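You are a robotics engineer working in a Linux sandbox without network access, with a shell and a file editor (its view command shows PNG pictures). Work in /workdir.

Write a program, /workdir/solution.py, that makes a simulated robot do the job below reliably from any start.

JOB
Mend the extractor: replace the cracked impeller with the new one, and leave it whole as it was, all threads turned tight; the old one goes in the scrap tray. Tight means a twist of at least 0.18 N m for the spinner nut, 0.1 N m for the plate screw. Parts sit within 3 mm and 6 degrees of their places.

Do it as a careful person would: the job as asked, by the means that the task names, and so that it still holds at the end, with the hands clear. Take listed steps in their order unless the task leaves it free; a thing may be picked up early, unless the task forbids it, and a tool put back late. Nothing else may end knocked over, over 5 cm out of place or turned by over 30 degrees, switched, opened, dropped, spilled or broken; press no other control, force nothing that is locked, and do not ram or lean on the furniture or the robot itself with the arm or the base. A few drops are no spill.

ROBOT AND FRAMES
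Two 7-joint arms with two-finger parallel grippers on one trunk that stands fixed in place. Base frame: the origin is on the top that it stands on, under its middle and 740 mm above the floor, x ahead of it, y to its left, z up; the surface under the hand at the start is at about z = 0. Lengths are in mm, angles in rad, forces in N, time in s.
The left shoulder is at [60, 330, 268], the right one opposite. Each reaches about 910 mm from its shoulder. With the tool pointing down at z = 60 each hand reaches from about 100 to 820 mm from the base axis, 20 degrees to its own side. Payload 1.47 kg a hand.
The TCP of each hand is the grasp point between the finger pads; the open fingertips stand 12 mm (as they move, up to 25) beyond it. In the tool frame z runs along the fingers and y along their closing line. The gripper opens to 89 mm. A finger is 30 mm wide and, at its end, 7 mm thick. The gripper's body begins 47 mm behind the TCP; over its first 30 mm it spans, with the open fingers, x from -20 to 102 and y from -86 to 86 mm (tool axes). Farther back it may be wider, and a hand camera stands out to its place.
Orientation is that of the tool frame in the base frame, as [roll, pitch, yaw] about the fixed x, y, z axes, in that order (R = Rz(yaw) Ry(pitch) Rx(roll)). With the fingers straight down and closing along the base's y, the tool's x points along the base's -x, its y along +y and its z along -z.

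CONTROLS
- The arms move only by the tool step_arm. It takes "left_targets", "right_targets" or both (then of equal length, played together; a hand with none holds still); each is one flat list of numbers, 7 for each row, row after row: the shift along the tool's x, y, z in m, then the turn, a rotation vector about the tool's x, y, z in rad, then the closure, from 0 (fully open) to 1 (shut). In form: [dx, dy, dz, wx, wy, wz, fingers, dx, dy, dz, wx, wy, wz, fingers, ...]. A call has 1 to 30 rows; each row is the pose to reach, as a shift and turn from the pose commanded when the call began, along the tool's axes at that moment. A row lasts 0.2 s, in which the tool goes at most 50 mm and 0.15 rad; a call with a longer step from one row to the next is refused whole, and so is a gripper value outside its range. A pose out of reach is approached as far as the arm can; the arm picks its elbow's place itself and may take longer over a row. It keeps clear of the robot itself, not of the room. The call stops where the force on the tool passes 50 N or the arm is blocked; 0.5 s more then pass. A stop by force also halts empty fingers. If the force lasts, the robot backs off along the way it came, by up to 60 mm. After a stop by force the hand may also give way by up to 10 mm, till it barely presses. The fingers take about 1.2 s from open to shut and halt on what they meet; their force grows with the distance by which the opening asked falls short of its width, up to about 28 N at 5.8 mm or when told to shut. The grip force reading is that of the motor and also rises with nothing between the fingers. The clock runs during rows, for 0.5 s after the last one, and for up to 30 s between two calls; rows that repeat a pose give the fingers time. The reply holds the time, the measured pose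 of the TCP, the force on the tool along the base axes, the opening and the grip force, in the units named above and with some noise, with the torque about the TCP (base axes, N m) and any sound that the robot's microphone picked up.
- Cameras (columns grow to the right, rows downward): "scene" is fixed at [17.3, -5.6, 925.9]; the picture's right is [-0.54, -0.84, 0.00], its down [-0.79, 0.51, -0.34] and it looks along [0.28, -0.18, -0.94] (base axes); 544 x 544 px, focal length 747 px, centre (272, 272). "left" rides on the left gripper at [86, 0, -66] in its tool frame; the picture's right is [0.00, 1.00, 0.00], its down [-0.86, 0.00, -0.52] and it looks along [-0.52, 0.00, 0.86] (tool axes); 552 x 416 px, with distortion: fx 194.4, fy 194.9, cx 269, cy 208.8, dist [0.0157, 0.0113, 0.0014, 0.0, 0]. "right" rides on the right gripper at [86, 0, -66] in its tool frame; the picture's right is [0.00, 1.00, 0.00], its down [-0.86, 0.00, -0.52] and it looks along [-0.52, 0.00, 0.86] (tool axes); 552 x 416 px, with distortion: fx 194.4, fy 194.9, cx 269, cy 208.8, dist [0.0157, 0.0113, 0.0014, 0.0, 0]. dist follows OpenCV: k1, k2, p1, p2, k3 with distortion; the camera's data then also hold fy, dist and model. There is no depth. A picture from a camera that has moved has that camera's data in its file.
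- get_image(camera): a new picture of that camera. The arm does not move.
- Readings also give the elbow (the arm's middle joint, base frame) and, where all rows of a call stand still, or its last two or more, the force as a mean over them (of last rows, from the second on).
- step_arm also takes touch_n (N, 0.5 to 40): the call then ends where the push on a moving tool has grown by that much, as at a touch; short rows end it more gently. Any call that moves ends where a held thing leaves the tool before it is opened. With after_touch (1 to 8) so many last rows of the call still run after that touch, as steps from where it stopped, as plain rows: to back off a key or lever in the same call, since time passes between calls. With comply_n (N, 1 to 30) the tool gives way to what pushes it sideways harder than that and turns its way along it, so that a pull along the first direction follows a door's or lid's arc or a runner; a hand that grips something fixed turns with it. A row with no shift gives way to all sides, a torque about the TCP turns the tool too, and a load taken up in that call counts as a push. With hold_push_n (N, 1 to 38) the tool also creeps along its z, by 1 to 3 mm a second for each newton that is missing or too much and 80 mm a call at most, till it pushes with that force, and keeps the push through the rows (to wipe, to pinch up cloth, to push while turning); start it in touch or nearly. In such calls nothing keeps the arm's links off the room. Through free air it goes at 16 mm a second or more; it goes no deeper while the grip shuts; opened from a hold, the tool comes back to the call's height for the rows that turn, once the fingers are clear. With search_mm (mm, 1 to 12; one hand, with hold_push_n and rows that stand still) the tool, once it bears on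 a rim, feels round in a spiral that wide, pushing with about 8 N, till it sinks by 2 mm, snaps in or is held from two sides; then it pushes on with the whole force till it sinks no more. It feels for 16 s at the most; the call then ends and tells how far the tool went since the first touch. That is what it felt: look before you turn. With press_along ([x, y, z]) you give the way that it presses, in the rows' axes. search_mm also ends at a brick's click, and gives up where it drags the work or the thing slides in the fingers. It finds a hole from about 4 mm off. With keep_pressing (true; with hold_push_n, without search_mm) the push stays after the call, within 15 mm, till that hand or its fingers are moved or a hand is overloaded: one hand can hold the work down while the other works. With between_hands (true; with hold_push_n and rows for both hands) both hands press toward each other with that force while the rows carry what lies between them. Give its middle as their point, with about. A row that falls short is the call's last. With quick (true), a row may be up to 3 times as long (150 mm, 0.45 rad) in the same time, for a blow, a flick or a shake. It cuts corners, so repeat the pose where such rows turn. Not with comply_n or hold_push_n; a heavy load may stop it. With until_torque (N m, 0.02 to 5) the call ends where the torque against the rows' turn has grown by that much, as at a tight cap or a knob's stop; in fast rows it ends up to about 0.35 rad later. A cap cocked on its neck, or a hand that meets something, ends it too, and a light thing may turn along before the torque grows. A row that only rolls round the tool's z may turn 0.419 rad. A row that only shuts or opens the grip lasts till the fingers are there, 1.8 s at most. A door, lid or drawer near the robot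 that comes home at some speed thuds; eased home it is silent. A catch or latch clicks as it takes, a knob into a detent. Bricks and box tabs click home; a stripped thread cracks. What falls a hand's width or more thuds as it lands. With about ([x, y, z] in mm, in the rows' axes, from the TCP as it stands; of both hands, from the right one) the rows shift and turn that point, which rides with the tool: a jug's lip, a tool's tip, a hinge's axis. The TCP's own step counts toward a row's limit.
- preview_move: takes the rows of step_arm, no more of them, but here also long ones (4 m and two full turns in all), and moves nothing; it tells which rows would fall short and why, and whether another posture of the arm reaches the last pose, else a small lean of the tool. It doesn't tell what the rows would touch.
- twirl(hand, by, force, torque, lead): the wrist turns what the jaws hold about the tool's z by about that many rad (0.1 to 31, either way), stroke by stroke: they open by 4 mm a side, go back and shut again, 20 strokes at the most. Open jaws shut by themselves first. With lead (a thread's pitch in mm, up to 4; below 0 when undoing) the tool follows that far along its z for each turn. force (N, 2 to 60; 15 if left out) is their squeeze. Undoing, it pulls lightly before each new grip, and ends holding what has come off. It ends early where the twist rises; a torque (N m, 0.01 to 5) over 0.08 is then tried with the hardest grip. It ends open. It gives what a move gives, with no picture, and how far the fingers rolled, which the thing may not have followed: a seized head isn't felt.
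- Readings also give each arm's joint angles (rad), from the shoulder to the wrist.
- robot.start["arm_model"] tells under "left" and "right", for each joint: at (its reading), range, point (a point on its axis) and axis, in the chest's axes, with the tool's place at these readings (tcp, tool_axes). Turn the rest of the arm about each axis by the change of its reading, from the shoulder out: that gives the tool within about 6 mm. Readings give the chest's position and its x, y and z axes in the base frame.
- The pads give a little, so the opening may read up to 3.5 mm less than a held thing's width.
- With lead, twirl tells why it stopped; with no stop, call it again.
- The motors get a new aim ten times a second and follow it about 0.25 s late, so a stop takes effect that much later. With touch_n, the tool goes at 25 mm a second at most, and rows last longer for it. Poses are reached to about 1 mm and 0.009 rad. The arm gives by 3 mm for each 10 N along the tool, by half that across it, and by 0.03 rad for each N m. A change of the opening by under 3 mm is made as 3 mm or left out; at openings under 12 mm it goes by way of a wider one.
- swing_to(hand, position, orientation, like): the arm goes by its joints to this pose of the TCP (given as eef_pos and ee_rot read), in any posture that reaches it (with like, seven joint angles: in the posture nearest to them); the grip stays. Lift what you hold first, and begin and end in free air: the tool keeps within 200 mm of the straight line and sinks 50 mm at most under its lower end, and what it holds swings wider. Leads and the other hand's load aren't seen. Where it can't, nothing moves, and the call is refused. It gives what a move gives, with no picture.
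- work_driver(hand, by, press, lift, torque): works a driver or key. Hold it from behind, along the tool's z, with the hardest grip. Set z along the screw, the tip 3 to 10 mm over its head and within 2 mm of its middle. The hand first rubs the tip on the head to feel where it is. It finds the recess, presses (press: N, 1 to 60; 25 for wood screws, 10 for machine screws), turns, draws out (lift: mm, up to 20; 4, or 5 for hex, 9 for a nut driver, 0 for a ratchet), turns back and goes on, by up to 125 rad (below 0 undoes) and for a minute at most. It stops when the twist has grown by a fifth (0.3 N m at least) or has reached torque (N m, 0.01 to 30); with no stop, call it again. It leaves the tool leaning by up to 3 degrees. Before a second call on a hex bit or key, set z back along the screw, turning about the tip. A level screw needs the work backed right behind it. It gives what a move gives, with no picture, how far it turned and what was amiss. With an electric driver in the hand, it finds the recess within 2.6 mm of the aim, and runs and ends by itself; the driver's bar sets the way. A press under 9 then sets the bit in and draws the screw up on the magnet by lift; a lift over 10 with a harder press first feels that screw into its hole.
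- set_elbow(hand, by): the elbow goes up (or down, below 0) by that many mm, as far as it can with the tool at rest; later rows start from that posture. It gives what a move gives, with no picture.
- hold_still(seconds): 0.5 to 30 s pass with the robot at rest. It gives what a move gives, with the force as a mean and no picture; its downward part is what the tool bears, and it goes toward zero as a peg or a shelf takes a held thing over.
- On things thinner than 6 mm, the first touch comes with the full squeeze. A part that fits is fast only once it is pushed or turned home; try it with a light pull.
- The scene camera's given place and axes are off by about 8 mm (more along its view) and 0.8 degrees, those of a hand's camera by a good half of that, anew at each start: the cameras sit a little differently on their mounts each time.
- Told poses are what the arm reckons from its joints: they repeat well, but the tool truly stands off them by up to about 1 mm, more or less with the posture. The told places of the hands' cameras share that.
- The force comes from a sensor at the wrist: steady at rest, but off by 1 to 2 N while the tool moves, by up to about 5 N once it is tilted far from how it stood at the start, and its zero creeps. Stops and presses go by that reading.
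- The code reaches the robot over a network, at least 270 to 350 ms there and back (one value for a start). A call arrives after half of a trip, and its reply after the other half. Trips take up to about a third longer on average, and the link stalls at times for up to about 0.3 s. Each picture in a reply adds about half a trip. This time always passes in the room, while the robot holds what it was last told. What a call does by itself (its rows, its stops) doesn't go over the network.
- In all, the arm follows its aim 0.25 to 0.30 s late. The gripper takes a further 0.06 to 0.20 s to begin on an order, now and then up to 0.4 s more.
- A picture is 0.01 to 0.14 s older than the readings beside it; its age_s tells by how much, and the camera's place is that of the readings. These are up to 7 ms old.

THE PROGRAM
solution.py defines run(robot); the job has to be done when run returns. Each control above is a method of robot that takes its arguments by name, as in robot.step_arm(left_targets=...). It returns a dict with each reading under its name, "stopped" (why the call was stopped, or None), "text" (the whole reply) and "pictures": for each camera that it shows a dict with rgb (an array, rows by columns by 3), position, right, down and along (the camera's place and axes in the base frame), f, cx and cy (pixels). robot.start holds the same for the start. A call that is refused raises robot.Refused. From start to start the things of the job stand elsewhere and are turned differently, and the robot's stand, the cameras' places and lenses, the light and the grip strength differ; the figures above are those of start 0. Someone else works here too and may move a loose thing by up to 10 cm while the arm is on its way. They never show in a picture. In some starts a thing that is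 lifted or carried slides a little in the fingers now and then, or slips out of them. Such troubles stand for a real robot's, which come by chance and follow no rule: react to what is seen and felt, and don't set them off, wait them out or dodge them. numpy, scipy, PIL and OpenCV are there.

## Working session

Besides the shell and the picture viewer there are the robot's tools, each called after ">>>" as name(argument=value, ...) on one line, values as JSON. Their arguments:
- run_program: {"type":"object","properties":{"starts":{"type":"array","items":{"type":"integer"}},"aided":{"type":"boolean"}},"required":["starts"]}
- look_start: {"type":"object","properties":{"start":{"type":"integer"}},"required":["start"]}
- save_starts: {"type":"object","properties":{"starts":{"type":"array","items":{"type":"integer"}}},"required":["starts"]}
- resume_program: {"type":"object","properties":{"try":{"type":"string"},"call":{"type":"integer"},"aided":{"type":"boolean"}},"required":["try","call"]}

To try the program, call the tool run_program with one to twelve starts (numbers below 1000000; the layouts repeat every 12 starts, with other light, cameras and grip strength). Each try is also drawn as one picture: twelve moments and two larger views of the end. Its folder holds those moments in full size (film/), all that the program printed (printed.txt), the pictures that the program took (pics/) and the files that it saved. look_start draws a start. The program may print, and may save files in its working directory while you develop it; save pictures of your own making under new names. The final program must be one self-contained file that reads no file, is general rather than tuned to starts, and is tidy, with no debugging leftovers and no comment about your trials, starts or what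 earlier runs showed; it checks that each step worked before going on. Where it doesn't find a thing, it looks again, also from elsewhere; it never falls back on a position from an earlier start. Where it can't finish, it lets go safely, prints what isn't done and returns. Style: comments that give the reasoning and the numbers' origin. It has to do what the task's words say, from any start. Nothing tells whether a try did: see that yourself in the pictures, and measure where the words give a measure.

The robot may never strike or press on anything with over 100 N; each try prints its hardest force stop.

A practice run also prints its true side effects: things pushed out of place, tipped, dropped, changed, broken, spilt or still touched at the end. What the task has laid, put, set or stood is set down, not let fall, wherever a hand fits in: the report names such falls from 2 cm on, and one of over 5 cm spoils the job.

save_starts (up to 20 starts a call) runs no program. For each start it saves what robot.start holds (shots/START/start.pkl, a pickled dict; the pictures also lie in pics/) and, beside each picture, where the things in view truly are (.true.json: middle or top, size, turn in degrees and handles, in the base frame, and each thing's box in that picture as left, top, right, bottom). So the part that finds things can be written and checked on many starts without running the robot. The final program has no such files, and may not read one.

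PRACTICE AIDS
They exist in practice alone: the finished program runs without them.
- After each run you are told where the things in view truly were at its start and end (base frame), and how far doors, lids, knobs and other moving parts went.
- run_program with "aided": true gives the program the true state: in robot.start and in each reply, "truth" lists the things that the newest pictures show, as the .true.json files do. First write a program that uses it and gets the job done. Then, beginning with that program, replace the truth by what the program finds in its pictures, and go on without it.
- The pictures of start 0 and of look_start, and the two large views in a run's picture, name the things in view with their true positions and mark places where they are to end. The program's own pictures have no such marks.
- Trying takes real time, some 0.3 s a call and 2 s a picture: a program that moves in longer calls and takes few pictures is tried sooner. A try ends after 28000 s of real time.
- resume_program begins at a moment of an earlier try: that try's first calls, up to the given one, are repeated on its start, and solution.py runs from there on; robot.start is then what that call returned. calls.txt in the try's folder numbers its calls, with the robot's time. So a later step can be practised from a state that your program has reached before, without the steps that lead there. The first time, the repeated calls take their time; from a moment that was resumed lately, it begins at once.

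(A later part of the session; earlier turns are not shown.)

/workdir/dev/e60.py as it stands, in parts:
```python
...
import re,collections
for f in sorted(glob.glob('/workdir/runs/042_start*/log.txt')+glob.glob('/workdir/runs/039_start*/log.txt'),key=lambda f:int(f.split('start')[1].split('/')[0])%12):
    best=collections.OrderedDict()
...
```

```bash
cd /workdir; grep -E "^X|^While" runs/044_start*/log.txt | sed 's#runs/044_##; s#/log.txt##' | cut -c1-220
```

```text
start103:X first screws [(57.0, 0), (57.0, 0)] plate [([168.0, 122.0, 59.0], 0, [52.0, 67.0])]
start103:X trial 0 fine [-0.6 -1.7  0.   0.7]
start103:X   step     z 63.4 aim 63.0 F [ 0.8 -0.3 -0.6] Mz 0.01
start103:X   step     z 61.9 aim 62.0 F [0.3 0.  0.1] Mz 0.01
start103:X   step     z 61.4 aim 61.1 F [ 0.6 -0.5  1.4] Mz 0.02
start103:X   step     z 61.6 aim 60.1 F [0.6 0.  2.4] Mz -0.02
start103:X   step     z 60.5 aim 59.1 F [ 0.3 -0.5  3.8] Mz 0.04
start103:X   step     z 60.1 aim 58.1 F [0.3 1.8 5.2] Mz 0.00
start103:X   lower    z 62.1 aim 62.0 F [ 0.5 -0.4 -0.2] Mz 0.01
start103:X   circle   z 60.2 aim 60.5 F [ 0.3 -0.2 -0.9] Mz 0.00
start103:X   lower    z 52.1 aim 52.1 F [0.5 0.  0.6] Mz -0.01
start103:X after fine True screws [(57.0, 0), (57.0, 0)] plate [([168.0, 120.0, 59.0], 0, [52.0, 67.0])]
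start103:X   STUCK    z 57.9 aim 57.8 F [-0.2 -0.2 -1.1] Mz -0.06
start103:X stuck screws [(57.0, 0), (57.0, 0)] plate [([168.0, 121.0, 65.0], 0, [58.0, 72.0])]
start108:X first screws [(57.0, 0), (57.0, 0)] plate [([220.0, -171.0, 59.0], 0, [52.0, 67.0])]
start108:X trial 0 fine [ 0.1 -0.5  0.   0.1]
start108:X   step     z 63.4 aim 63.1 F [ 0.6 -0.1 -0.8] Mz 0.03
start108:X   step     z 61.9 aim 62.1 F [ 0.8  0.3 -0.4] Mz 0.01
start108:X   step     z 61.7 aim 61.2 F [ 0.8  0.4 -0.3] Mz 0.01
start108:X   step     z 61.2 aim 60.2 F [1.1 1.4 1.3] Mz -0.02
start108:X   step     z 60.3 aim 59.2 F [0.9 3.1 3.4] Mz -0.06
start108:X   step     z 59.7 aim 58.2 F [1.9 3.1 3.6] Mz -0.18
start108:X   step     z 59.4 aim 57.2 F [0.7 3.6 4.4] Mz -0.16
start108:X   step     z 59.1 aim 56.2 F [0.4 3.9 6. ] Mz -0.14
start108:X   lower    z 62.5 aim 62.4 F [ 0.7 -0.2 -2. ] Mz 0.03
start108:X   circle   z 61.6 aim 61.2 F [-0.1  0.  -1.4] Mz 0.09
start108:X   lower    z 61.5 aim 60.8 F [ 0.5  0.  -0.9] Mz 0.05
start108:X   circle   z 60.8 aim 60.2 F [ 0.7 -1.5 -0.6] Mz -0.05
start108:X   lower    z 57.2 aim 57.4 F [ 0.6 -1.1 -0.8] Mz -0.06
start108:X   circle   z 56.1 aim 55.8 F [ 0.8 -0.2 -0.7] Mz 0.02
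start108:X   lower    z 53.6 aim 53.6 F [ 0.6  0.  -0.2] Mz 0.03
start108:X   circle   z 52.9 aim 52.1 F [ 0.5 -1.1  3.3] Mz 0.09
start108:X   lower    z 52.7 aim 51.6 F [ 1.1 -1.8  0.1] Mz 0.05
start108:X after fine True screws [(57.0, 0), (59.0, 41)] plate [([220.0, -173.0, 59.0], 0, [52.0, 67.0])]
start108:X lifted 8.5 screws [(59.0, 0), (66.0, 42)] plate [([220.0, -172.0, 67.0], 0, [60.0, 74.0])]
start108:X down again screws [(57.0, 0), (59.0, 42)] plate [([220.0, -173.0, 59.0], 0, [52.0, 67.0])]
start108:X shaken screws [(71.0, 0), (78.0, 42)] plate [([220.0, -173.0, 79.0], 0, [72.0, 86.0])]
start109:X first screws [(57.0, 0), (57.0, 0)] plate [([167.0, -151.0, 59.0], 0, [52.0, 67.0])]
start109:X trial 0 fine [ 0.5  0.1  0.  -0.3]
start109:X   step     z 63.7 aim 63.3 F [-0.4 -0.3 -0.7] Mz 0.01
start109:X   step     z 62.6 aim 62.4 F [-0.2  0.1  0.7] Mz 0.03
start109:X   step     z 62.4 aim 61.4 F [-0.3 -0.9  2. ] Mz 0.06
start109:X   step     z 61.4 aim 60.4 F [-1.3 -0.8  3.3] Mz 0.12
start109:X   step     z 61.2 aim 59.4 F [-1.6 -1.9  4.3] Mz 0.15
start109:X   step     z 60.7 aim 58.4 F [-1.8 -1.   6. ] Mz 0.13
start109:X   lower    z 64.5 aim 64.6 F [0.7 0.1 0.2] Mz -0.04
start109:X   circle   z 63.6 aim 63.2 F [-0.6  0.4 -0.4] Mz 0.00
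start109:X   lower    z 61.8 aim 61.7 F [-0.2 -0.3 -0.1] Mz 0.05
start109:X   circle   z 60.4 aim 60.3 F [-0.2 -1.4 -0.5] Mz -0.09
start109:X   lower    z 54.6 aim 54.7 F [ 0.  -0.7  0.4] Mz -0.03
start109:X   circle   z 54.3 aim 53.1 F [0.5 0.1 3.4] Mz -0.01
start109:X   lower    z 54.4 aim 52.7 F [ 0.2 -0.3  1.1] Mz 0.01
start109:X   circle   z 54.5 aim 53.3 F [ 1.1 -1.   0.8] Mz 0.00
start109:X   lower    z 54.4 aim 53.1 F [ 0.5 -1.   0.6] Mz 0.04
start109:X after fine True screws [(57.0, 0), (57.0, 0)] plate [([168.0, -152.0, 59.0], 0, [52.0, 67.0])]
start109:X trial 1 fine [0.8 1.5 0.  0.2]
start109:X   step     z 62.9 aim 63.0 F [ 0.1 -0.7  0. ] Mz 0.01
start109:X   step     z 62.5 aim 62.1 F [ 0.2 -0.5  0. ] Mz 0.01
start109:X   step     z 61.5 aim 61.2 F [ 0.  -0.6  0. ] Mz 0.00
start109:X   step     z 60.8 aim 60.4 F [-0.3 -1.5  0.7] Mz -0.04
start109:X   step     z 60.2 aim 59.4 F [-0.5 -1.3  1.6] Mz -0.03
start109:X   step     z 58.6 aim 58.4 F [-1.2 -3.2  1.2] Mz -0.08
start109:X   step     z 58.0 aim 57.4 F [-1.2 -3.2  1.3] Mz -0.02
start109:X   step     z 57.2 aim 56.4 F [-1.3 -3.   1.2] Mz 0.05
start109:X   step     z 55.3 aim 55.3 F [-0.6 -0.9 -0.3] Mz 0.10
start109:X   step     z 54.1 aim 54.3 F [ 0.3 -0.8  0.5] Mz 0.03
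start109:X   step     z 54.0 aim 53.5 F [ 0.4 -0.6  0.3] Mz 0.04
start109:X   step     z 52.9 aim 52.6 F [ 0.4 -0.6  0.5] Mz 0.01
start109:X   step     z 52.1 aim 51.6 F [-0.2  0.5  2. ] Mz -0.03
start109:X   step     z 52.1 aim 51.0 F [ 0.4 -0.1  1.5] Mz 0.03
start109:X   lower    z 61.9 aim 62.0 F [-0.3 -0.9  0.2] Mz -0.04
start109:X   circle   z 60.9 aim 60.5 F [ 0.2 -1.7  0.8] Mz -0.11
start109:X   lower    z 59.8 aim 59.6 F [-0.3 -1.4  0. ] Mz -0.06
start109:X   circle   z 58.3 aim 58.3 F [ 0.2 -1.2 -0.3] Mz 0.02
start109:X   lower    z 56.6 aim 56.8 F [-0.5 -0.6 -0.6] Mz 0.04
start109:X   circle   z 55.2 aim 55.1 F [-0.1 -0.4  0. ] Mz -0.01
start109:X   lower    z 52.5 aim 52.4 F [ 0.2 -0.3 -0.2] Mz 0.01
start109:X after fine True screws [(57.0, 0), (57.0, 0)] plate [([170.0, -150.0, 59.0], 0, [52.0, 67.0])]
start109:X   STUCK    z 61.7 aim 61.5 F [ 0.  -0.3 -0.7] Mz 0.01
start109:X stuck screws [(57.0, 0), (64.0, 5), (64.0, 5)] plate [([170.0, -149.0, 68.0], 5, [52.0, 84.0])]
start110:X first screws [(57.0, 0), (57.0, 0)] plate [([176.0, -97.0, 59.0], 0, [52.0, 67.0])]
start110:X trial 0 fine [-0.6  1.5  0.   0.1]
start110:X   step     z 62.6 aim 62.9 F [ 0.3 -0.1 -1.2] Mz 0.01
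start110:X   step     z 62.4 aim 62.0 F [ 0.3 -0.4 -0.9] Mz 0.00
start110:X   step     z 61.3 aim 61.1 F [ 1.2 -1.   0.3] Mz 0.01
start110:X   step     z 60.4 aim 60.1 F [ 0.9 -1.4  1.6] Mz 0.04
start110:X   step     z 60.1 aim 59.1 F [ 0.7 -2.5  2.5] Mz 0.09
start110:X   step     z 59.4 aim 58.1 F [ 1.5 -2.5  4. ] Mz 0.19
start110:X   step     z 58.8 aim 57.5 F [ 1.3 -1.4 -0.3] Mz 0.08
start110:X   step     z 56.3 aim 56.5 F [ 1.3 -2.9 -0.1] Mz 0.01
start110:X   step     z 54.8 aim 55.5 F [ 0.9 -2.7 -0.2] Mz 0.00
start110:X   step     z 54.6 aim 54.5 F [ 0.5 -0.8 -0.6] Mz -0.03
start110:X   step     z 53.4 aim 53.5 F [ 0.  -0.8 -1. ] Mz -0.01
start110:X   step     z 52.4 aim 52.5 F [0.3 0.  0. ] Mz 0.01
start110:X   step     z 52.1 aim 51.5 F [-0.5 -0.3  3. ] Mz -0.02
start110:X   step     z 52.1 aim 50.5 F [ 0.7 -0.7  4.8] Mz -0.25
start110:X   lower    z 56.0 aim 56.2 F [ 0.4 -0.1 -0.6] Mz 0.01
start110:X   circle   z 53.9 aim 54.4 F [ 0.7 -0.4 -0.4] Mz -0.02
start110:X   lower    z 52.9 aim 52.8 F [ 0.7 -0.5 -0.7] Mz -0.01
start110:X after fine True screws [(57.0, 0), (57.0, 0)] plate [([175.0, -96.0, 59.0], 0, [52.0, 67.0])]
start110:X   STUCK    z 57.7 aim 57.5 F [ 1.2 -1.  -0.8] Mz 0.02
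start110:X stuck screws [(57.0, 0), (57.0, 0)] plate [([174.0, -97.0, 65.0], 0, [58.0, 72.0])]
start112:X first screws [(57.0, 0), (57.0, 0)] plate [([256.0, -63.0, 59.0], 0, [52.0, 67.0])]
start112:X trial 0 fine [1.2 0.7 0.  0.5]
start112:X   step     z 62.9 aim 62.9 F [ 0.5  0.1 -0.8] Mz -0.01
start112:X   step     z 62.0 aim 61.9 F [ 0.3 -0.1  0. ] Mz -0.01
start112:X   step     z 61.8 aim 60.9 F [-0.7  0.1  2.2] Mz 0.02
start112:X   step     z 61.7 aim 59.9 F [-1.   0.4  4.4] Mz 0.07
start112:X   step     z 61.7 aim 58.9 F [-0.7  0.5  4.5] Mz 0.04
start112:X   step     z 57.2 aim 57.7 F [-1.1 -0.1 -0.8] Mz -0.14
start112:X   step     z 56.8 aim 56.7 F [-1.6  1.8  0.1] Mz -0.15
start112:X   step     z 55.4 aim 55.6 F [-0.5  0.2 -0.5] Mz -0.07
start112:X   step     z 55.4 aim 54.8 F [-0.4 -0.2 -0.7] Mz -0.07
start112:X   step     z 54.0 aim 53.9 F [ 0.2 -0.2 -0.4] Mz -0.06
start112:X   step     z 52.7 aim 52.8 F [ 0.2 -0.4  0.3] Mz -0.05
start112:X   step     z 52.3 aim 51.9 F [-0.3 -0.2  1. ] Mz -0.04
start112:X   step     z 52.2 aim 50.9 F [-0.4  0.7  2.8] Mz -0.02
start112:X   step     z 52.2 aim 49.9 F [-0.9  1.7  4.6] Mz -0.11
start112:X   lower    z 55.8 aim 56.0 F [ 0.1  0.3 -1. ] Mz 0.00
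start112:X   circle   z 54.2 aim 54.3 F [ 0.2  0.6 -0.4] Mz -0.02
start112:X   lower    z 53.7 aim 53.8 F [ 0.2  0.2 -0.8] Mz -0.03
start112:X   circle   z 52.2 aim 52.2 F [ 0.2  0.3 -0.2] Mz -0.01
start112:X   lower    z 52.2 aim 51.8 F [0.3 0.4 1.2] Mz 0.00
start112:X after fine True screws [(58.0, 40), (57.0, 0)] plate [([258.0, -63.0, 59.0], 0, [52.0, 67.0])]
start112:X lifted 8.5 screws [(67.0, 40), (57.0, 0)] plate [([258.0, -62.0, 66.0], 1, [56.0, 76.0])]
start112:X down again screws [(58.0, 40), (57.0, 0)] plate [([258.0, -63.0, 59.0], 0, [52.0, 67.0])]
start112:X shaken screws [(81.0, 40), (68.0, 3)] plate [([258.0, -63.0, 79.0], 3, [66.0, 92.0])]
start113:X first screws [(57.0, 0), (57.0, 0)] plate [([215.0, -49.0, 59.0], 0, [52.0, 67.0])]
start113:X trial 0 fine [0.1 0.9 0.  0.5]
start113:X   step     z 63.4 aim 63.1 F [ 0.   0.4 -1.1] Mz 0.01
start113:X   step     z 61.8 aim 62.0 F [ 0.3  0.4 -0.5] Mz 0.00
start113:X   step     z 61.1 aim 61.0 F [-1.2 -0.1  1.7] Mz 0.02
start113:X   step     z 60.3 aim 60.1 F [-0.1 -0.4 -0.7] Mz -0.03
start113:X   step     z 58.9 aim 59.1 F [-1.5 -1.6 -0.9] Mz -0.15
start113:X   step     z 57.6 aim 58.0 F [-0.2 -0.7 -1. ] Mz -0.08
start113:X   step     z 56.5 aim 56.8 F [ 0.1 -0.4 -0.9] Mz -0.06
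start113:X   step     z 56.5 aim 56.0 F [ 0.3 -0.2 -1. ] Mz -0.04
start113:X   step     z 55.3 aim 55.1 F [ 0.1 -0.1 -1.1] Mz -0.02
start113:X   step     z 53.9 aim 54.1 F [-0.9 -1.7 -1. ] Mz -0.12
start113:X   step     z 53.0 aim 53.1 F [-0.3 -0.9  0.3] Mz -0.12
start113:X   step     z 52.5 aim 52.2 F [ 0.2 -1.2  1.1] Mz -0.08
start113:X   step     z 52.5 aim 51.2 F [-0.6 -0.9  2.8] Mz -0.05
start113:X   step     z 52.5 aim 50.2 F [-1.7 -1.8  5.7] Mz -0.08
start113:X   lower    z 61.6 aim 61.5 F [-0.2  0.6  0. ] Mz -0.04
start113:X   circle   z 60.3 aim 60.2 F [-0.2 -0.1 -0.6] Mz 0.01
start113:X   lower    z 60.1 aim 59.7 F [ 0.2 -0.1 -0.3] Mz 0.02
start113:X   circle   z 59.4 aim 58.8 F [ 0.2 -1.1 -1.6] Mz 0.08
start113:X   lower    z 53.2 aim 53.3 F [ 0.5  0.1 -1.3] Mz 0.02
start113:X after fine True screws [(57.0, 0), (57.0, 0)] plate [([216.0, -48.0, 59.0], 0, [52.0, 67.0])]
start113:X   STUCK    z 62.3 aim 62.5 F [-0.2  0.4 -2.2] Mz 0.01
start113:X stuck screws [(57.0, 0), (66.0, 6)] plate [([216.0, -49.0, 69.0], 6, [52.0, 87.0])]
start114:X first screws [(57.0, 0), (57.0, 0)] plate [([176.0, -46.0, 59.0], 0, [52.0, 67.0])]
start114:X trial 0 fine [-0.3 -0.4  0.   0.1]
start114:X   step     z 62.6 aim 62.8 F [-0.4 -0.1 -1.5] Mz 0.00
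start114:X   step     z 62.3 aim 61.9 F [-0.2 -0.1 -1.4] Mz 0.00
start114:X   step     z 60.2 aim 60.7 F [ 0.   0.4 -1.2] Mz 0.03
start114:X   step     z 59.9 aim 59.8 F [ 0.   0.4 -0.9] Mz 0.02
start114:X   step     z 58.9 aim 58.8 F [-0.4  0.5 -0.8] Mz 0.02
start114:X   step     z 58.5 aim 58.0 F [-0.3  0.5 -0.8] Mz 0.01
start114:X   step     z 56.5 aim 56.9 F [ 0.   0.8 -0.6] Mz 0.03
start114:X   step     z 56.2 aim 55.9 F [ 0.   0.6 -0.7] Mz 0.02
start114:X   step     z 54.7 aim 54.9 F [ 0.   0.4 -0.9] Mz 0.03
start114:X   step     z 54.3 aim 54.0 F [-0.2  0.2 -1. ] Mz 0.01
start114:X   step     z 52.8 aim 52.9 F [-0.1  0.2 -0.9] Mz 0.02
start114:X   step     z 52.5 aim 52.1 F [-0.2  0.9  0.5] Mz -0.02
start114:X   step     z 52.4 aim 51.1 F [-0.5 -0.3  5. ] Mz -0.04
start114:X   step     z 52.5 aim 50.1 F [-2.5 -3.1 11.6] Mz -0.07
start114:X   lower    z 53.2 aim 53.0 F [ 0.3 -0.1 -0.7] Mz -0.01
start114:X after fine True screws [(57.0, 0), (57.0, 0)] plate [([177.0, -45.0, 59.0], 0, [52.0, 67.0])]
start114:X   STUCK    z 57.7 aim 57.9 F [-1.6 -0.8 -0.8] Mz 0.02
start114:X stuck screws [(57.0, 0), (57.0, 0)] plate [([177.0, -46.0, 65.0], 0, [58.0, 72.0])]
start116:X first screws [(57.0, 0), (57.0, 0)] plate [([192.0, -136.0, 59.0], 0, [52.0, 67.0])]
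start116:While xseat: right hand: stopped in row 9 (right hand): the held thing left the tool; the commanded pose is now the measured one.
start117:X first screws [(57.0, 0), (57.0, 0)] plate [([170.0, 115.0, 59.0], 0, [52.0, 67.0])]
start117:X trial 0 fine [-1.3 -0.7  0.  -0. ]
start117:X   step     z 62.7 aim 62.9 F [-0.3  0.  -0.9] Mz -0.01
start117:X   step     z 61.8 aim 61.9 F [ 0.2  0.  -0.3] Mz -0.03
start117:X   step     z 61.0 aim 60.9 F [1.2 0.  1.6] Mz -0.02
start117:X   step     z 60.9 aim 59.9 F [ 1.9 -1.   1.1] Mz -0.03
start117:X   step     z 60.1 aim 58.9 F [3.3 0.  3.5] Mz -0.04
start117:X   step     z 59.5 aim 57.9 F [1.4 1.5 4.5] Mz -0.06
start117:X   step     z 59.3 aim 56.9 F [3.3 1.  5.3] Mz -0.05
start117:X   lower    z 60.5 aim 60.3 F [ 0.4  0.3 -0.1] Mz -0.01
start117:X   circle   z 59.2 aim 59.1 F [-0.2 -0.2 -0.8] Mz 0.00
start117:X   lower    z 58.5 aim 58.6 F [-0.2 -0.1 -0.7] Mz 0.00
start117:X   circle   z 56.6 aim 56.9 F [ 0.  -0.2 -0.8] Mz 0.01
start117:X   lower    z 52.1 aim 52.0 F [-0.4  0.3  1.2] Mz 0.01
start117:X after fine True screws [(57.0, 0), (57.0, 0)] plate [([170.0, 114.0, 59.0], 0, [52.0, 67.0])]
start117:X   STUCK    z 57.6 aim 57.5 F [ 0.6  2.6 -1. ] Mz -0.01
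start117:X stuck screws [(57.0, 0), (57.0, 0)] plate [([170.0, 114.0, 65.0], 0, [58.0, 73.0])]
start118:X first screws [(57.0, 0), (57.0, 0)] plate [([155.0, -157.0, 59.0], 0, [52.0, 67.0])]
start118:X trial 0 fine [0.4 0.6 0.  0. ]
start118:X   step     z 63.0 aim 63.1 F [ 0.2  0.3 -1.2] Mz 0.00
start118:X   step     z 62.1 aim 62.1 F [ 0.5 -0.5 -0.4] Mz 0.03
start118:X   step     z 61.2 aim 61.1 F [ 0.5 -1.2  0.8] Mz 0.00
start118:X   step     z 60.4 aim 60.1 F [ 1.  -2.9 -0.2] Mz 0.00
start118:X   step     z 58.7 aim 59.0 F [ 0.4 -0.4 -1.4] Mz -0.03
start118:X   step     z 57.6 aim 57.9 F [ 0.2  0.1 -0.9] Mz 0.00
start118:X   step     z 57.4 aim 57.0 F [ 0.3  0.  -0.8] Mz 0.01
start118:X   step     z 56.7 aim 56.2 F [ 0.3  0.1 -0.9] Mz 0.00
start118:X   step     z 54.6 aim 55.0 F [ 0.3 -0.3 -0.8] Mz 0.00
start118:X   step     z 55.4 aim 54.4 F [0.  0.1 1.5] Mz 0.00
start118:X   step     z 55.3 aim 53.4 F [0.4 0.6 3.5] Mz 0.02
start118:X   step     z 55.1 aim 52.4 F [-0.4  1.5  7.2] Mz 0.04
start118:X   lower    z 64.4 aim 64.4 F [ 0.   0.  -1.5] Mz -0.02
start118:X   circle   z 63.2 aim 63.0 F [-0.5  0.3 -1.3] Mz -0.09
start118:X   lower    z 56.3 aim 56.4 F [ 0.1  0.  -0.4] Mz 0.00
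start118:X   circle   z 55.3 aim 54.8 F [0.7 0.5 3.1] Mz 0.06
start118:X   lower    z 55.3 aim 54.3 F [ 0.1 -0.1  0.4] Mz 0.00
start118:X   circle   z 55.3 aim 53.8 F [0.  1.1 1.9] Mz -0.08
start118:X   lower    z 55.3 aim 53.3 F [ 0.5 -0.1  0.5] Mz 0.01
start118:X   circle   z 55.9 aim 54.3 F [0.1 0.1 0.7] Mz -0.02
start118:X   lower    z 55.8 aim 54.2 F [ 0.2 -0.2 -1.1] Mz 0.00
start118:X after fine False screws [(57.0, 0), (57.0, 0)] plate [([155.0, -156.0, 59.0], 0, [52.0, 67.0])]
start118:X   STUCK    z 58.4 aim 58.2 F [ 0.6  1.2 -1.2] Mz -0.04
start118:X stuck screws [(57.0, 0), (57.0, 0)] plate [([154.0, -155.0, 65.0], 0, [58.0, 72.0])]
start119:X first screws [(57.0, 0), (57.0, 0)] plate [([215.0, -186.0, 59.0], 0, [52.0, 67.0])]
start119:X trial 0 fine [-0.8 -1.8  0.   0.6]
start119:X   step     z 62.5 aim 63.1 F [ 0.1  0.  -1. ] Mz 0.00
start119:X   step     z 62.3 aim 62.1 F [ 0.2 -0.1 -0.8] Mz 0.00
start119:X   step     z 61.5 aim 61.2 F [ 0.4 -0.3  0.6] Mz 0.01
start119:X   step     z 61.4 aim 60.2 F [0.3 1.1 2.4] Mz -0.03
start119:X   step     z 60.7 aim 59.2 F [0.6 1.1 3.1] Mz -0.09
start119:X   step     z 60.4 aim 58.2 F [-0.3  0.   3.4] Mz -0.06
start119:X   step     z 59.8 aim 57.2 F [0.9 1.4 5.2] Mz -0.11
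start119:X   lower    z 61.5 aim 61.5 F [0.8 0.  0. ] Mz -0.04
start119:X   circle   z 60.5 aim 60.0 F [ 0.1 -0.9  2.6] Mz 0.03
start119:X   lower    z 60.5 aim 59.7 F [0.1 0.1 0.4] Mz -0.04
start119:X   circle   z 60.4 aim 59.0 F [-0.6 -0.2  2.5] Mz -0.01
start119:X   lower    z 60.9 aim 58.5 F [-0.1  0.7  0.2] Mz -0.04
start119:X   circle   z 61.8 aim 60.0 F [ 0.1  0.4 -0.4] Mz 0.00
start119:X   lower    z 61.3 aim 60.0 F [0.6 0.5 0.7] Mz -0.02
start119:X   circle   z 61.6 aim 60.3 F [ 0.4  0.7 -0.3] Mz -0.02
start119:X   lower    z 61.7 aim 60.1 F [ 0.2  0.2 -0.4] Mz -0.04
start119:X after fine False screws [(57.0, 24), (57.0, 0)] plate [([213.0, -187.0, 59.0], 0, [52.0, 67.0])]
start119:X lifted 8.5 screws [(57.0, 0), (57.0, 0)] plate [([213.0, -186.0, 65.0], 0, [58.0, 73.0])]
start119:X down again screws [(57.0, 0), (57.0, 0)] plate [([213.0, -187.0, 59.0], 0, [52.0, 67.0])]
start119:X   STUCK    z 59.6 aim 59.5 F [ 0.3  0.7 -1.3] Mz -0.01
start119:X stuck screws [(60.0, 3), (57.0, 0), (59.0, 3)] plate [([213.0, -187.0, 66.0], 3, [54.0, 78.0])]
start99:X first screws [(57.0, 0), (57.0, 0)] plate [([166.0, -139.0, 59.0], 0, [52.0, 67.0])]
start99:X trial 0 fine [-1.  -0.3  0.  -0. ]
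start99:X   step     z 63.1 aim 62.9 F [ 0.6 -0.5 -1.2] Mz 0.00
start99:X   step     z 61.8 aim 61.9 F [ 0.5 -0.5 -1.3] Mz 0.00
start99:X   step     z 60.4 aim 60.7 F [ 0.6 -0.6 -1.2] Mz 0.01
start99:X   step     z 60.1 aim 59.8 F [ 0.5 -0.6 -1.1] Mz -0.01
start99:X   step     z 58.3 aim 58.7 F [ 0.3 -0.8 -1.1] Mz -0.01
start99:X   step     z 58.0 aim 57.8 F [ 0.3 -0.7 -1.1] Mz 0.00
start99:X   step     z 56.2 aim 56.8 F [ 0.2 -1.7 -2.1] Mz 0.01
start99:X   step     z 55.8 aim 55.8 F [ 0.4 -0.7 -1.2] Mz 0.01
start99:X   step     z 54.4 aim 54.7 F [ 0.3 -0.6 -1.3] Mz 0.00
start99:X   step     z 53.4 aim 53.6 F [ 0.2 -0.6 -1.1] Mz 0.01
start99:X   step     z 53.2 aim 52.8 F [ 0.2 -0.5 -0.7] Mz 0.01
start99:X   step     z 52.0 aim 51.8 F [ 0.4 -0.4 -0.6] Mz 0.00
start99:X   step     z 51.0 aim 50.9 F [ 0.2 -0.8  0.9] Mz -0.01
start99:X   step     z 51.0 aim 49.9 F [-0.1 -0.6  2.3] Mz -0.01
start99:X   lower    z 61.0 aim 61.0 F [ 0.6 -0.3 -1.1] Mz 0.01
start99:X   circle   z 58.8 aim 59.3 F [ 0.4 -0.2 -1.1] Mz 0.02
start99:X   lower    z 51.5 aim 51.3 F [ 0.4 -0.8 -0.4] Mz 0.02
start99:X after fine True screws [(57.0, 0), (57.0, 0)] plate [([165.0, -140.0, 59.0], 0, [52.0, 67.0])]
start99:X   STUCK    z 57.7 aim 57.7 F [ 0.1 -0.5 -1.5] Mz 0.00
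start99:X stuck screws [(57.0, 0), (57.0, 0)] plate [([166.0, -139.0, 65.0], 0, [57.0, 73.0])]
```

```bash
cd /workdir; cat dev/x_seat.py; wc -l src/*.py
```

```text
def xseat(job):
    robot = job.arms[0].robot
    rng = np.random.default_rng(int(abs(job.housing.pose[:2]).sum()))
    arm = job.fetch(job.plate, lambda: job.choices(job.plate, lambda _: at_height(job.housing.pose, 52)))
    def T(tag):
        r = robot.get_image(camera="scene"); tr = list(r["truth"]); r = robot.get_image(camera=arm.name); tr += r["truth"]
        sc = {tuple(t["centre"]): t["tilt"] for t in tr if t["name"] == "plate screw"}
        pl = [(t["centre"], t["tilt"], t["foot_top_z"]) for t in tr if t["name"] == "inlet plate"][:1]
        print("X", tag, "screws", [(c[2], t) for c, t in sc.items()], "plate", pl)
        return max(list(sc.values()) + [0])
    def S(tag):
        print("X   %-8s z %.1f aim %.1f F %s Mz %.2f" % (tag, arm.load_pose()[2], compose(arm.aim, arm.held)[2], np.round(arm.read("ft_force"), 1), arm.read("moment")[2]))
    def relax():
        p = arm.pose; arm.move(pose(p, arm.aim[2], p[3], arm.aim[4:]))
    def circle(radius, depth):
        angles = np.linspace(0, 2 * np.pi, 17); steps = np.zeros((17, 6))
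        steps[:, :2], steps[:, 3] = heading(angles).T, 0.010 * np.sin(3 * angles)
        mid = at_height(arm.aim, arm.pose[2] - depth)
        arm.play(polyline([arm.aim, mid, *arm.carrying(compose(mid, arm.held) + radius * steps), mid, mid], turn=0.14))
    def old(at):
        arm.align(arm.carrying(at_height(at, RIM + 4)))
        for radius in (1.0, 1.5, 2.2, 3.0, 0):
            d = job.lower(arm, at); S("lower")
            if d < 2.5 or not radius: return d < 2.5
            job.wiggle(arm, radius, 0.014); S("wiggle")
    def gentle(at):
        arm.align(arm.carrying(at_height(at, RIM + 3)))
        for radius in (1.0, 1.5, 2.2, 3.0, 0):
            d = job.lower(arm, at, 2.5, 1.0); S("lower")
            if d < 1.5 or not radius: return d < 2.5
            circle(radius if d > 7.5 else 0.5, 1.5); S("circle"); relax()
    def fine(at):
        arm.align(arm.carrying(at_height(at, RIM + 2)))
        for n in range(14):
            arm.rise(-1.0); S("step")
            if arm.push > 5: break
        arm.rise(RIM + 5 - arm.load_pose()[2], 2.5)
        return gentle(at)
    at = at_height(job.housing.pose, 52); at[3] = compose(arm.aim, arm.held)[3]
    T("first")
    rough = int(abs(job.housing.pose[0])) % 3 == 0
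    for trial in range(15):
        if arm.rise(RIM + 10 - arm.load_pose()[2], 2.5, touch_n=7): S("STUCK"); T("stuck"); break
        off = np.r_[rng.normal(0, 0.9, 2), 0, rng.normal(0, 0.006), 0, 0]
        way = fine if trial < 2 else old if trial >= (5 if rough else 10) else gentle
        print("X trial", trial, way.__name__, np.round(off[:4] * [1, 1, 1, 57.3], 1))
        ok = way(at + off); arm.grip(89)
        tilt = T("after %s %s" % (way.__name__, ok))
        job.locate(arm, job.housing) if False else None
        p = arm.load_pose(); tool = pose(arm.pose, 72.5, arm.pose[3]); arm.move(tool); arm.grip(0); relax()
        at = pose(arm.pose, 52, arm.pose[3] + arm.held[3]); arm.held = compose(inverse(arm.pose), at)
        if trial % 4 == 3 or not ok:
            arm.grip(89); arm.load = None; arm.rise(HOVER, 15)
            arm = job.fetch(job.plate, lambda: job.choices(job.plate, lambda _: at_height(job.housing.pose, 52)))
            at = at_height(job.housing.pose, 52); at[3] = compose(arm.aim, arm.held)[3]
        if tilt > 12:
            arm.rise(8.5, 1.0); T("lifted 8.5"); job.lower(arm, at, 2.5, 1.0)
            if T("down again") > 12:
                arm.rise(20, 2.5); arm.play([arm.aim + [3 * (-1) ** k, 3 * (-1) ** (k // 2), 0, 0, 0, 0] for k in range(12)] + [arm.aim])
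                if T("shaken") > 12: break
    arm.grip(89); arm.load = None; arm.rise(HOVER, 15)
_steps = Job.steps
def steps(self):
    s = _steps(self); return s[:3] + [("xseat", lambda: xseat(self))]
Job.steps = steps
_attempt = Job.attempt
Job.attempt = lambda self, name, step: self.works(name, step) if name == "xseat" else _attempt(self, name, step)
   98 src/a_geo.py
  290 src/b_see.py
   48 src/c_parts.py
  286 src/d_room.py
  158 src/e_arm.py
  276 src/f_hands.py
  678 src/g_job.py
 1834 total
```

```bash
cd /workdir; cat src/a_geo.py src/c_parts.py src/e_arm.py
```

```text
"""Mends the extractor fan: grille, plate screws, plate, spinner nut and cracked impeller come
off, the new impeller goes on, and everything goes back in the reverse order.

Lengths are in mm, angles in rad, forces in N, torques in N m.
A tool pose is [x, y, z, yaw, lean x, lean y]: the fingers point down, the hand's camera stands
toward the azimuth yaw, and the wrist is then tipped toward (lean x, lean y) by that vector's
length. A thing's pose is [x, y, z, yaw] of the middle of its underside.
"""
from itertools import islice, product

import cv2
import numpy as np
from scipy import ndimage
from scipy.optimize import least_squares
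from scipy.spatial import cKDTree
from scipy.spatial.distance import cdist
from scipy.spatial.transform import Rotation

QUARTER = np.pi / 2
OPEN = 89.0
FLIP = np.diag([1.0, -1.0, -1.0])  # from a pose's axes (z up) to the tool's (z along the fingers)


class Trouble(Exception):
    """A step did not work."""


class Stuck(Trouble):
    """A part that should be free is held fast."""


# ---------------------------------------------------------------------------------- geometry

def wrap(angle, period=2 * np.pi):
    return (angle + period / 2) % period - period / 2


def heading(angle):
    return np.array([np.cos(angle), np.sin(angle)])


def pose(xy, z, yaw, lean=(0.0, 0.0)):
    return np.array([xy[0], xy[1], z, yaw, lean[0], lean[1]], float)


def at_height(p, z):
    p = np.array(p, float)
    p[..., 2] = z
    return p


def tipping(lean):
    """Rotations that tip the vertical toward each lean vector."""
    flat = np.reshape(lean, (-1, 2))
    turns = Rotation.from_rotvec(np.c_[-flat[:, 1], flat[:, 0], np.zeros(len(flat))])
    return turns.as_matrix().reshape(np.shape(lean)[:-1] + (3, 3))


def frame(p):
    """The axes of one pose or many, as columns, with z up."""
    c, s = np.cos(p[..., 3]), np.sin(p[..., 3])
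    o = np.zeros_like(c)
    return tipping(p[..., 4:6]) @ np.stack([c, -s, o, s, c, o, o, o, o + 1], -1).reshape(c.shape + (3, 3))


def pose_of(position, axes, near_yaw):
    """The pose with these axes; of the yaws a full turn apart, the one nearest near_yaw."""
    lean = axes[:2, 2] / np.sinc(np.arccos(np.clip(axes[2, 2], -1, 1)) / np.pi)
    x = tipping(lean).T @ axes[:, 0]
    return pose(position, position[2], near_yaw + wrap(np.arctan2(x[1], x[0]) - near_yaw), lean)


def place(p, points):
    """Points given in the axes of pose p, in the base frame."""
    return p[:3] + np.asarray(points, float) @ frame(p).T


def compose(a, b):
    """Pose b, given in the axes of pose a, in the base frame."""
    return pose_of(place(a, b[:3]), frame(a) @ frame(b), a[3] + b[3])


def inverse(p):
    return pose_of(-p[:3] @ frame(p), frame(p).T, -p[3])


def line(a, b, step=30.0, turn=0.13):
    """Poses from a (left out) to b, at most step mm and turn rad apart."""
    d = b - a
    n = max(1, np.linalg.norm(d[:3]) / step, np.linalg.norm(d[3:]) / turn)
    n = int(np.ceil(n - 1e-9))
    return a + d * np.arange(1, n + 1)[:, None] / n


def polyline(points, step=30.0, turn=0.13):
    return np.vstack([line(a, b, step, turn) for a, b in zip(points[:-1], points[1:])])


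# Measures of the extractor and its driver, taken from close pictures and by touch.
PLATE_TOP, SHAFT_TOP, RIM, SPOUT_TOP, POST_TOP, TRAY_FLOOR = 56.0, 54.0, 62.0, 52.0, 85.0, 4.0
SPOUT = (22.0, 97.0, 35.0, 17.0, SPOUT_TOP)  # on the housing's +y side
SCREWS = ((61.2, 0.0), (-61.2, 0.0))
SCREW_IN, SCREW_OUT = 57.0, 63.0  # height of the driver's tip in a screw that is tight or free
SCREW_RECESS, SCREW_PITCH = 3.0, 1.0
SCREW_TURNS = 6.55  # the thread's six turns, and half a turn to be sure
NUT_PITCH, NUT_TURNS = 1.25, 6.4
BORE = (-33.0, 27.5)  # the driver's place in its stand


def make_parts():
    louvres = [Edge(square(half, 15.8), "white", 6.0) for half in (63.05, 51.7, 40.3, 29.1)]
    # The driver's edges are those of its red cap and collar, on the flat (+x) that faces the camera.
    handle = [Edge(mirrored([(15.6, y, 189.4) for y in (5.5, 7, 8.5)], (1, 0, 0)), "red"),
              Edge(mirrored([(10.3, y, 125.2) for y in (1, 3, 5)], (-1, 0, 0)), "red"),
              Edge(mirrored([(9.0, y, 103.0) for y in (1, 2.5, 4)], (1, 0, 0)), "red"),
              Edge(mirrored([(x, 14.8, 197.0) for x in (2, 5, 8)], (0, 1, 0)), "red"),
              Edge(mirrored([(3.0, 11.9, z) for z in (108, 112)], (0, 1, 0)), "red")]
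    rings = [[Edge(ring(39.75, 34), channel, 8.5, foot=ring(39.75, 32.7))] for channel in ("white", "green")]
    parts = housing, grille, plate, nut, old, new, _, stand, driver = [
        Part("housing", 80, RIM, QUARTER, [Edge(square(78, 59.7, 20), "white", 4.0)], extra=[SPOUT]),
        Part("grille", 80, 32, QUARTER, louvres + [Edge(square(21, 31, 6), "white")], (43, 0, 42, 62), 57.7),
        Part("plate", 75.5, 15, QUARTER, [Edge(square(75.5, 4, 20), "blue", foot=square(75.5, 0, 20))],
             (20.5, QUARTER / 2, 82, OPEN), 52.0),
        Part("nut", 14, 20, 0, [Edge(ring(11.8, 15.5), "red", foot=ring(13.3, 0))], (30, 0, 27.6, 44), 42.0),
        Part("old impeller", 44, 34, 0, rings[0], (38, 0, 23.3, 38), 12.0),
        Part("new impeller", 44, 34, 0, rings[1], (38, 0, 23.3, 38), 12.0),
        Part("tray", (75, 65), 30, np.pi, [Edge(square((75, 65), 30), "red", foot=square((72, 62), 0))]),
        Part("stand", (55, 47.5), 32, np.pi, [Edge(square((55, 47.5), 12), "wood", foot=square((55, 47.5), 0))],
             extra=[(*BORE, 18, 18, POST_TOP)]),
        Part("driver", 17, 205, QUARTER, handle, (172, 0, 31.7, 55), 12.0),
    ]
    for part in (grille, plate, nut, old, new):
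        part.host = housing
    driver.host, driver.seat[:2] = stand, BORE
    old.play = new.play = np.array([4, 1, 2, 0, 0.03, 0.003])
    nut.play = np.array([4, 1, 0.5, 0, 0, 0])  # too small for a picture to tell its lean
    return parts


# Marks that are measured from close up: the end of the driver's shaft, a screw's head, the stand's bore.
TIP = [Edge(mirrored([(0.3, y, 0) for y in (0.2, 0.5, 0.8, 1.1)], (1, 0, 0)), "dark"),
       Edge(mirrored([(0, 2.7, z) for z in (6, 7.5, 9, 10.5)], (0, 1, 0)), "dark")]
SCREW_HEAD = Part("screw", 4.7, 3, 0, [Edge(ring(4.7, 2, count=16), "steel")])
BORE_MOUTH = Part("bore", 3.1, 0, 0, [Edge(ring(3.1, 0, count=16), "dark")])


# ---------------------------------------------------------------------------------- the arms

class Arm:
    """One arm: turns absolute poses into the relative rows of step_arm and keeps the readings.

    aim is the pose last commanded; load is the part in the fingers, held its pose in the hand, and
    taken_at where it was gripped.
    """

    def __init__(self, robot, name):
        self.robot, self.name, self.reply = robot, name, robot.start
        model = robot.start["arm_model"][name]
        self.shoulder = np.add(robot.start["chest position"], model["point"][0])
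        self.side = np.sign(self.shoulder[1])
        self.rest = pose((310, 330 * self.side), 470, -0.45 * self.side)  # the other wrist passes under it
        # Which way round the wrist is wound shows only in the last joint's reading.
        wound = self.azimuth(self.read("eef_pos")) - model["axis"][0][2] * self.read("joint angles")[6]
        self.aim = pose((0, 0), 0, wound)
        self.aim = self.pose
        self.opening = OPEN
        self.mount, self.idle = np.zeros(6), 0.0
        self.load = self.held = self.taken_at = self.other = None

    def read(self, key):
        return np.array(self.reply[f"{self.name}_{key}"], float)

    @property
    def pose(self):
        axes = Rotation.from_euler("xyz", self.read("ee_rot")).as_matrix() @ FLIP
        return pose_of(self.read("eef_pos"), axes, self.aim[3])

    @property
    def width(self):
        return float(self.read("grip_width"))

    @property
    def push(self):
        """The force with which the tool bears down; below 0 it pulls."""
        return float(self.read("ft_force")[2])

    def azimuth(self, point):
        return np.arctan2(point[1] - self.shoulder[1], point[0] - self.shoulder[0])

    def radius(self, point):
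        return np.hypot(point[0] - self.shoulder[0], point[1] - self.shoulder[1])

    def unwound(self, point, yaw):
        """Of the yaws a full turn apart, the one that twists the wrist least at that point."""
        return self.azimuth(point) + wrap(yaw - self.azimuth(point))

    def carrying(self, poses):
        """The tool poses that put the load at these poses."""
        grip = inverse(self.held)
        return np.reshape([compose(p, grip) for p in np.atleast_2d(poses)], np.shape(poses))

    def load_pose(self):
        return compose(self.pose, self.held)

    @property
    def load_yaw(self):
        return compose(self.aim, self.held)[3]

    def rows(self, poses):
        start = frame(self.aim) @ FLIP
        shifts = (poses[:, :3] - self.aim[:3]) @ start / 1000
        turns = Rotation.from_matrix(start.T @ frame(poses) @ FLIP).as_rotvec()
        # A rotation vector flips at half a turn; the rows must run on through it.
        flipped = turns[:, 2] * (poses[:, 3] - self.aim[3]) > 1
        turns[flipped] *= 1 - 2 * np.pi / np.linalg.norm(turns[flipped], axis=1, keepdims=True)
        return {self.name + "_targets": np.c_[shifts, turns, np.full(len(poses), 1 - self.opening / OPEN)].ravel().tolist()}

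    def reaches(self, way):
        """Whether the arm can go from its aim along these corners."""
        for count in (30, 12):
            poses = polyline([self.aim, *way], 40, 0.5)
            poses = poses[np.unique(np.linspace(0, len(poses) - 1, count).round().astype(int))]
            try:
                return "would fall short" not in self.robot.preview_move(**self.rows(poses))["text"]
            except self.robot.Refused:
                pass
        return False

    def play(self, poses, **options):
        """Goes through the poses; tells whether a touch or twist that was asked for ended it."""
        poses = np.array(poses, ndmin=2)
        for batch in np.array_split(poses, np.ceil(len(poses) / 30)):
            path = [self.aim, *batch]
            if "hold_push_n" in options:
                options["press_along"] = (-frame(self.aim)[2] @ FLIP).tolist()
            self.reply = self.robot.step_arm(**self.rows(batch), **options)
            stopped, self.aim = self.reply["stopped"], batch[-1].copy()
            if stopped or "out of reach" in self.reply["text"]:
                # After a touch the commanded pose lies on the path; after other stops it is the measured one.
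                path = polyline(path, 0.5)
                off = path - self.pose
                self.aim = path[np.argmin(np.linalg.norm(off[:, :3], axis=1) + 20 * np.abs(wrap(off[:, 3])))]
                if not stopped or "row's line" not in stopped:
                    self.aim = self.pose
                if not stopped or "asked" not in stopped:
                    raise Trouble(f"{self.name} hand: {stopped or 'a pose was out of reach'}")
                return True
            if "hold_push_n" in options:  # the push stays, and the arm gives by 0.3 mm for each N
                poses[:, 2] += self.pose[2] - 0.3 * self.push - self.aim[2]
                self.aim = batch[-1].copy()
            elif np.linalg.norm(self.read("ft_force")) < 2:
                self.aim += 0.25 * (self.pose - self.aim)  # wears off what earlier stops left unknown
        return False

    def move(self, goal, step=30.0, **options):
        return self.play(line(self.aim, goal, step), **options)

    def rise(self, by, step=20.0, **options):
        return self.move(at_height(self.aim, self.aim[2] + by), step, **options)

    def wait(self, rows=3, **options):
        self.play([self.aim] * rows, **options)

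    def align(self, goal):
        """Comes down to a pose in free air, and once more where the joints' play left the load off it."""
        point, aim = (0, 0, 0) if self.load is None else self.held[:3], goal
        for _ in range(3):
            self.play([*line(self.aim, at_height(aim, aim[2] + 3), 15), aim, aim])
            miss = place(goal, point) - place(self.pose, point)
            if np.hypot(*miss[:2]) < 0.5:
                break
            aim = self.aim + 0.8 * np.r_[miss, goal[3] - self.pose[3], 0, 0]

    def grip(self, opening):
        if opening != self.opening:
            self.opening = opening
            self.play(self.aim)

    def roll(self, yaw, step, climb=0.0, rest=1, **options):
        """Turns the load to this yaw about the vertical through it, step rad a row at most, and rests for some rows.

        Nothing else changes on the way, or until_torque would take a side load for a twist.
        """
        start = compose(self.aim, self.held)
        axis = pose(start, start[2], 0)
        tool = compose(inverse(axis), self.aim)
        rows = [compose(turn, tool) for turn in line(axis, pose(axis, axis[2] + climb, yaw - start[3]), turn=step)]
        try:
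            return self.play(rows + rows[-1:] * rest, **options)
        except self.robot.Refused:  # only a tool that rolls about its own z may take steps over 0.15 rad
            if step <= 0.14:
                raise
            return self.roll(yaw, 0.14, climb, rest, **options)

    def look(self):
        return View(self.robot.get_image(camera=self.name)["pictures"][self.name], self.pose, self.width, self.mount)

    @property
    def twist(self):
        """The torque on the tool about the vertical since the last tare."""
        return self.read("moment")[2] - self.idle

    def tare(self):
        self.idle += self.twist
```

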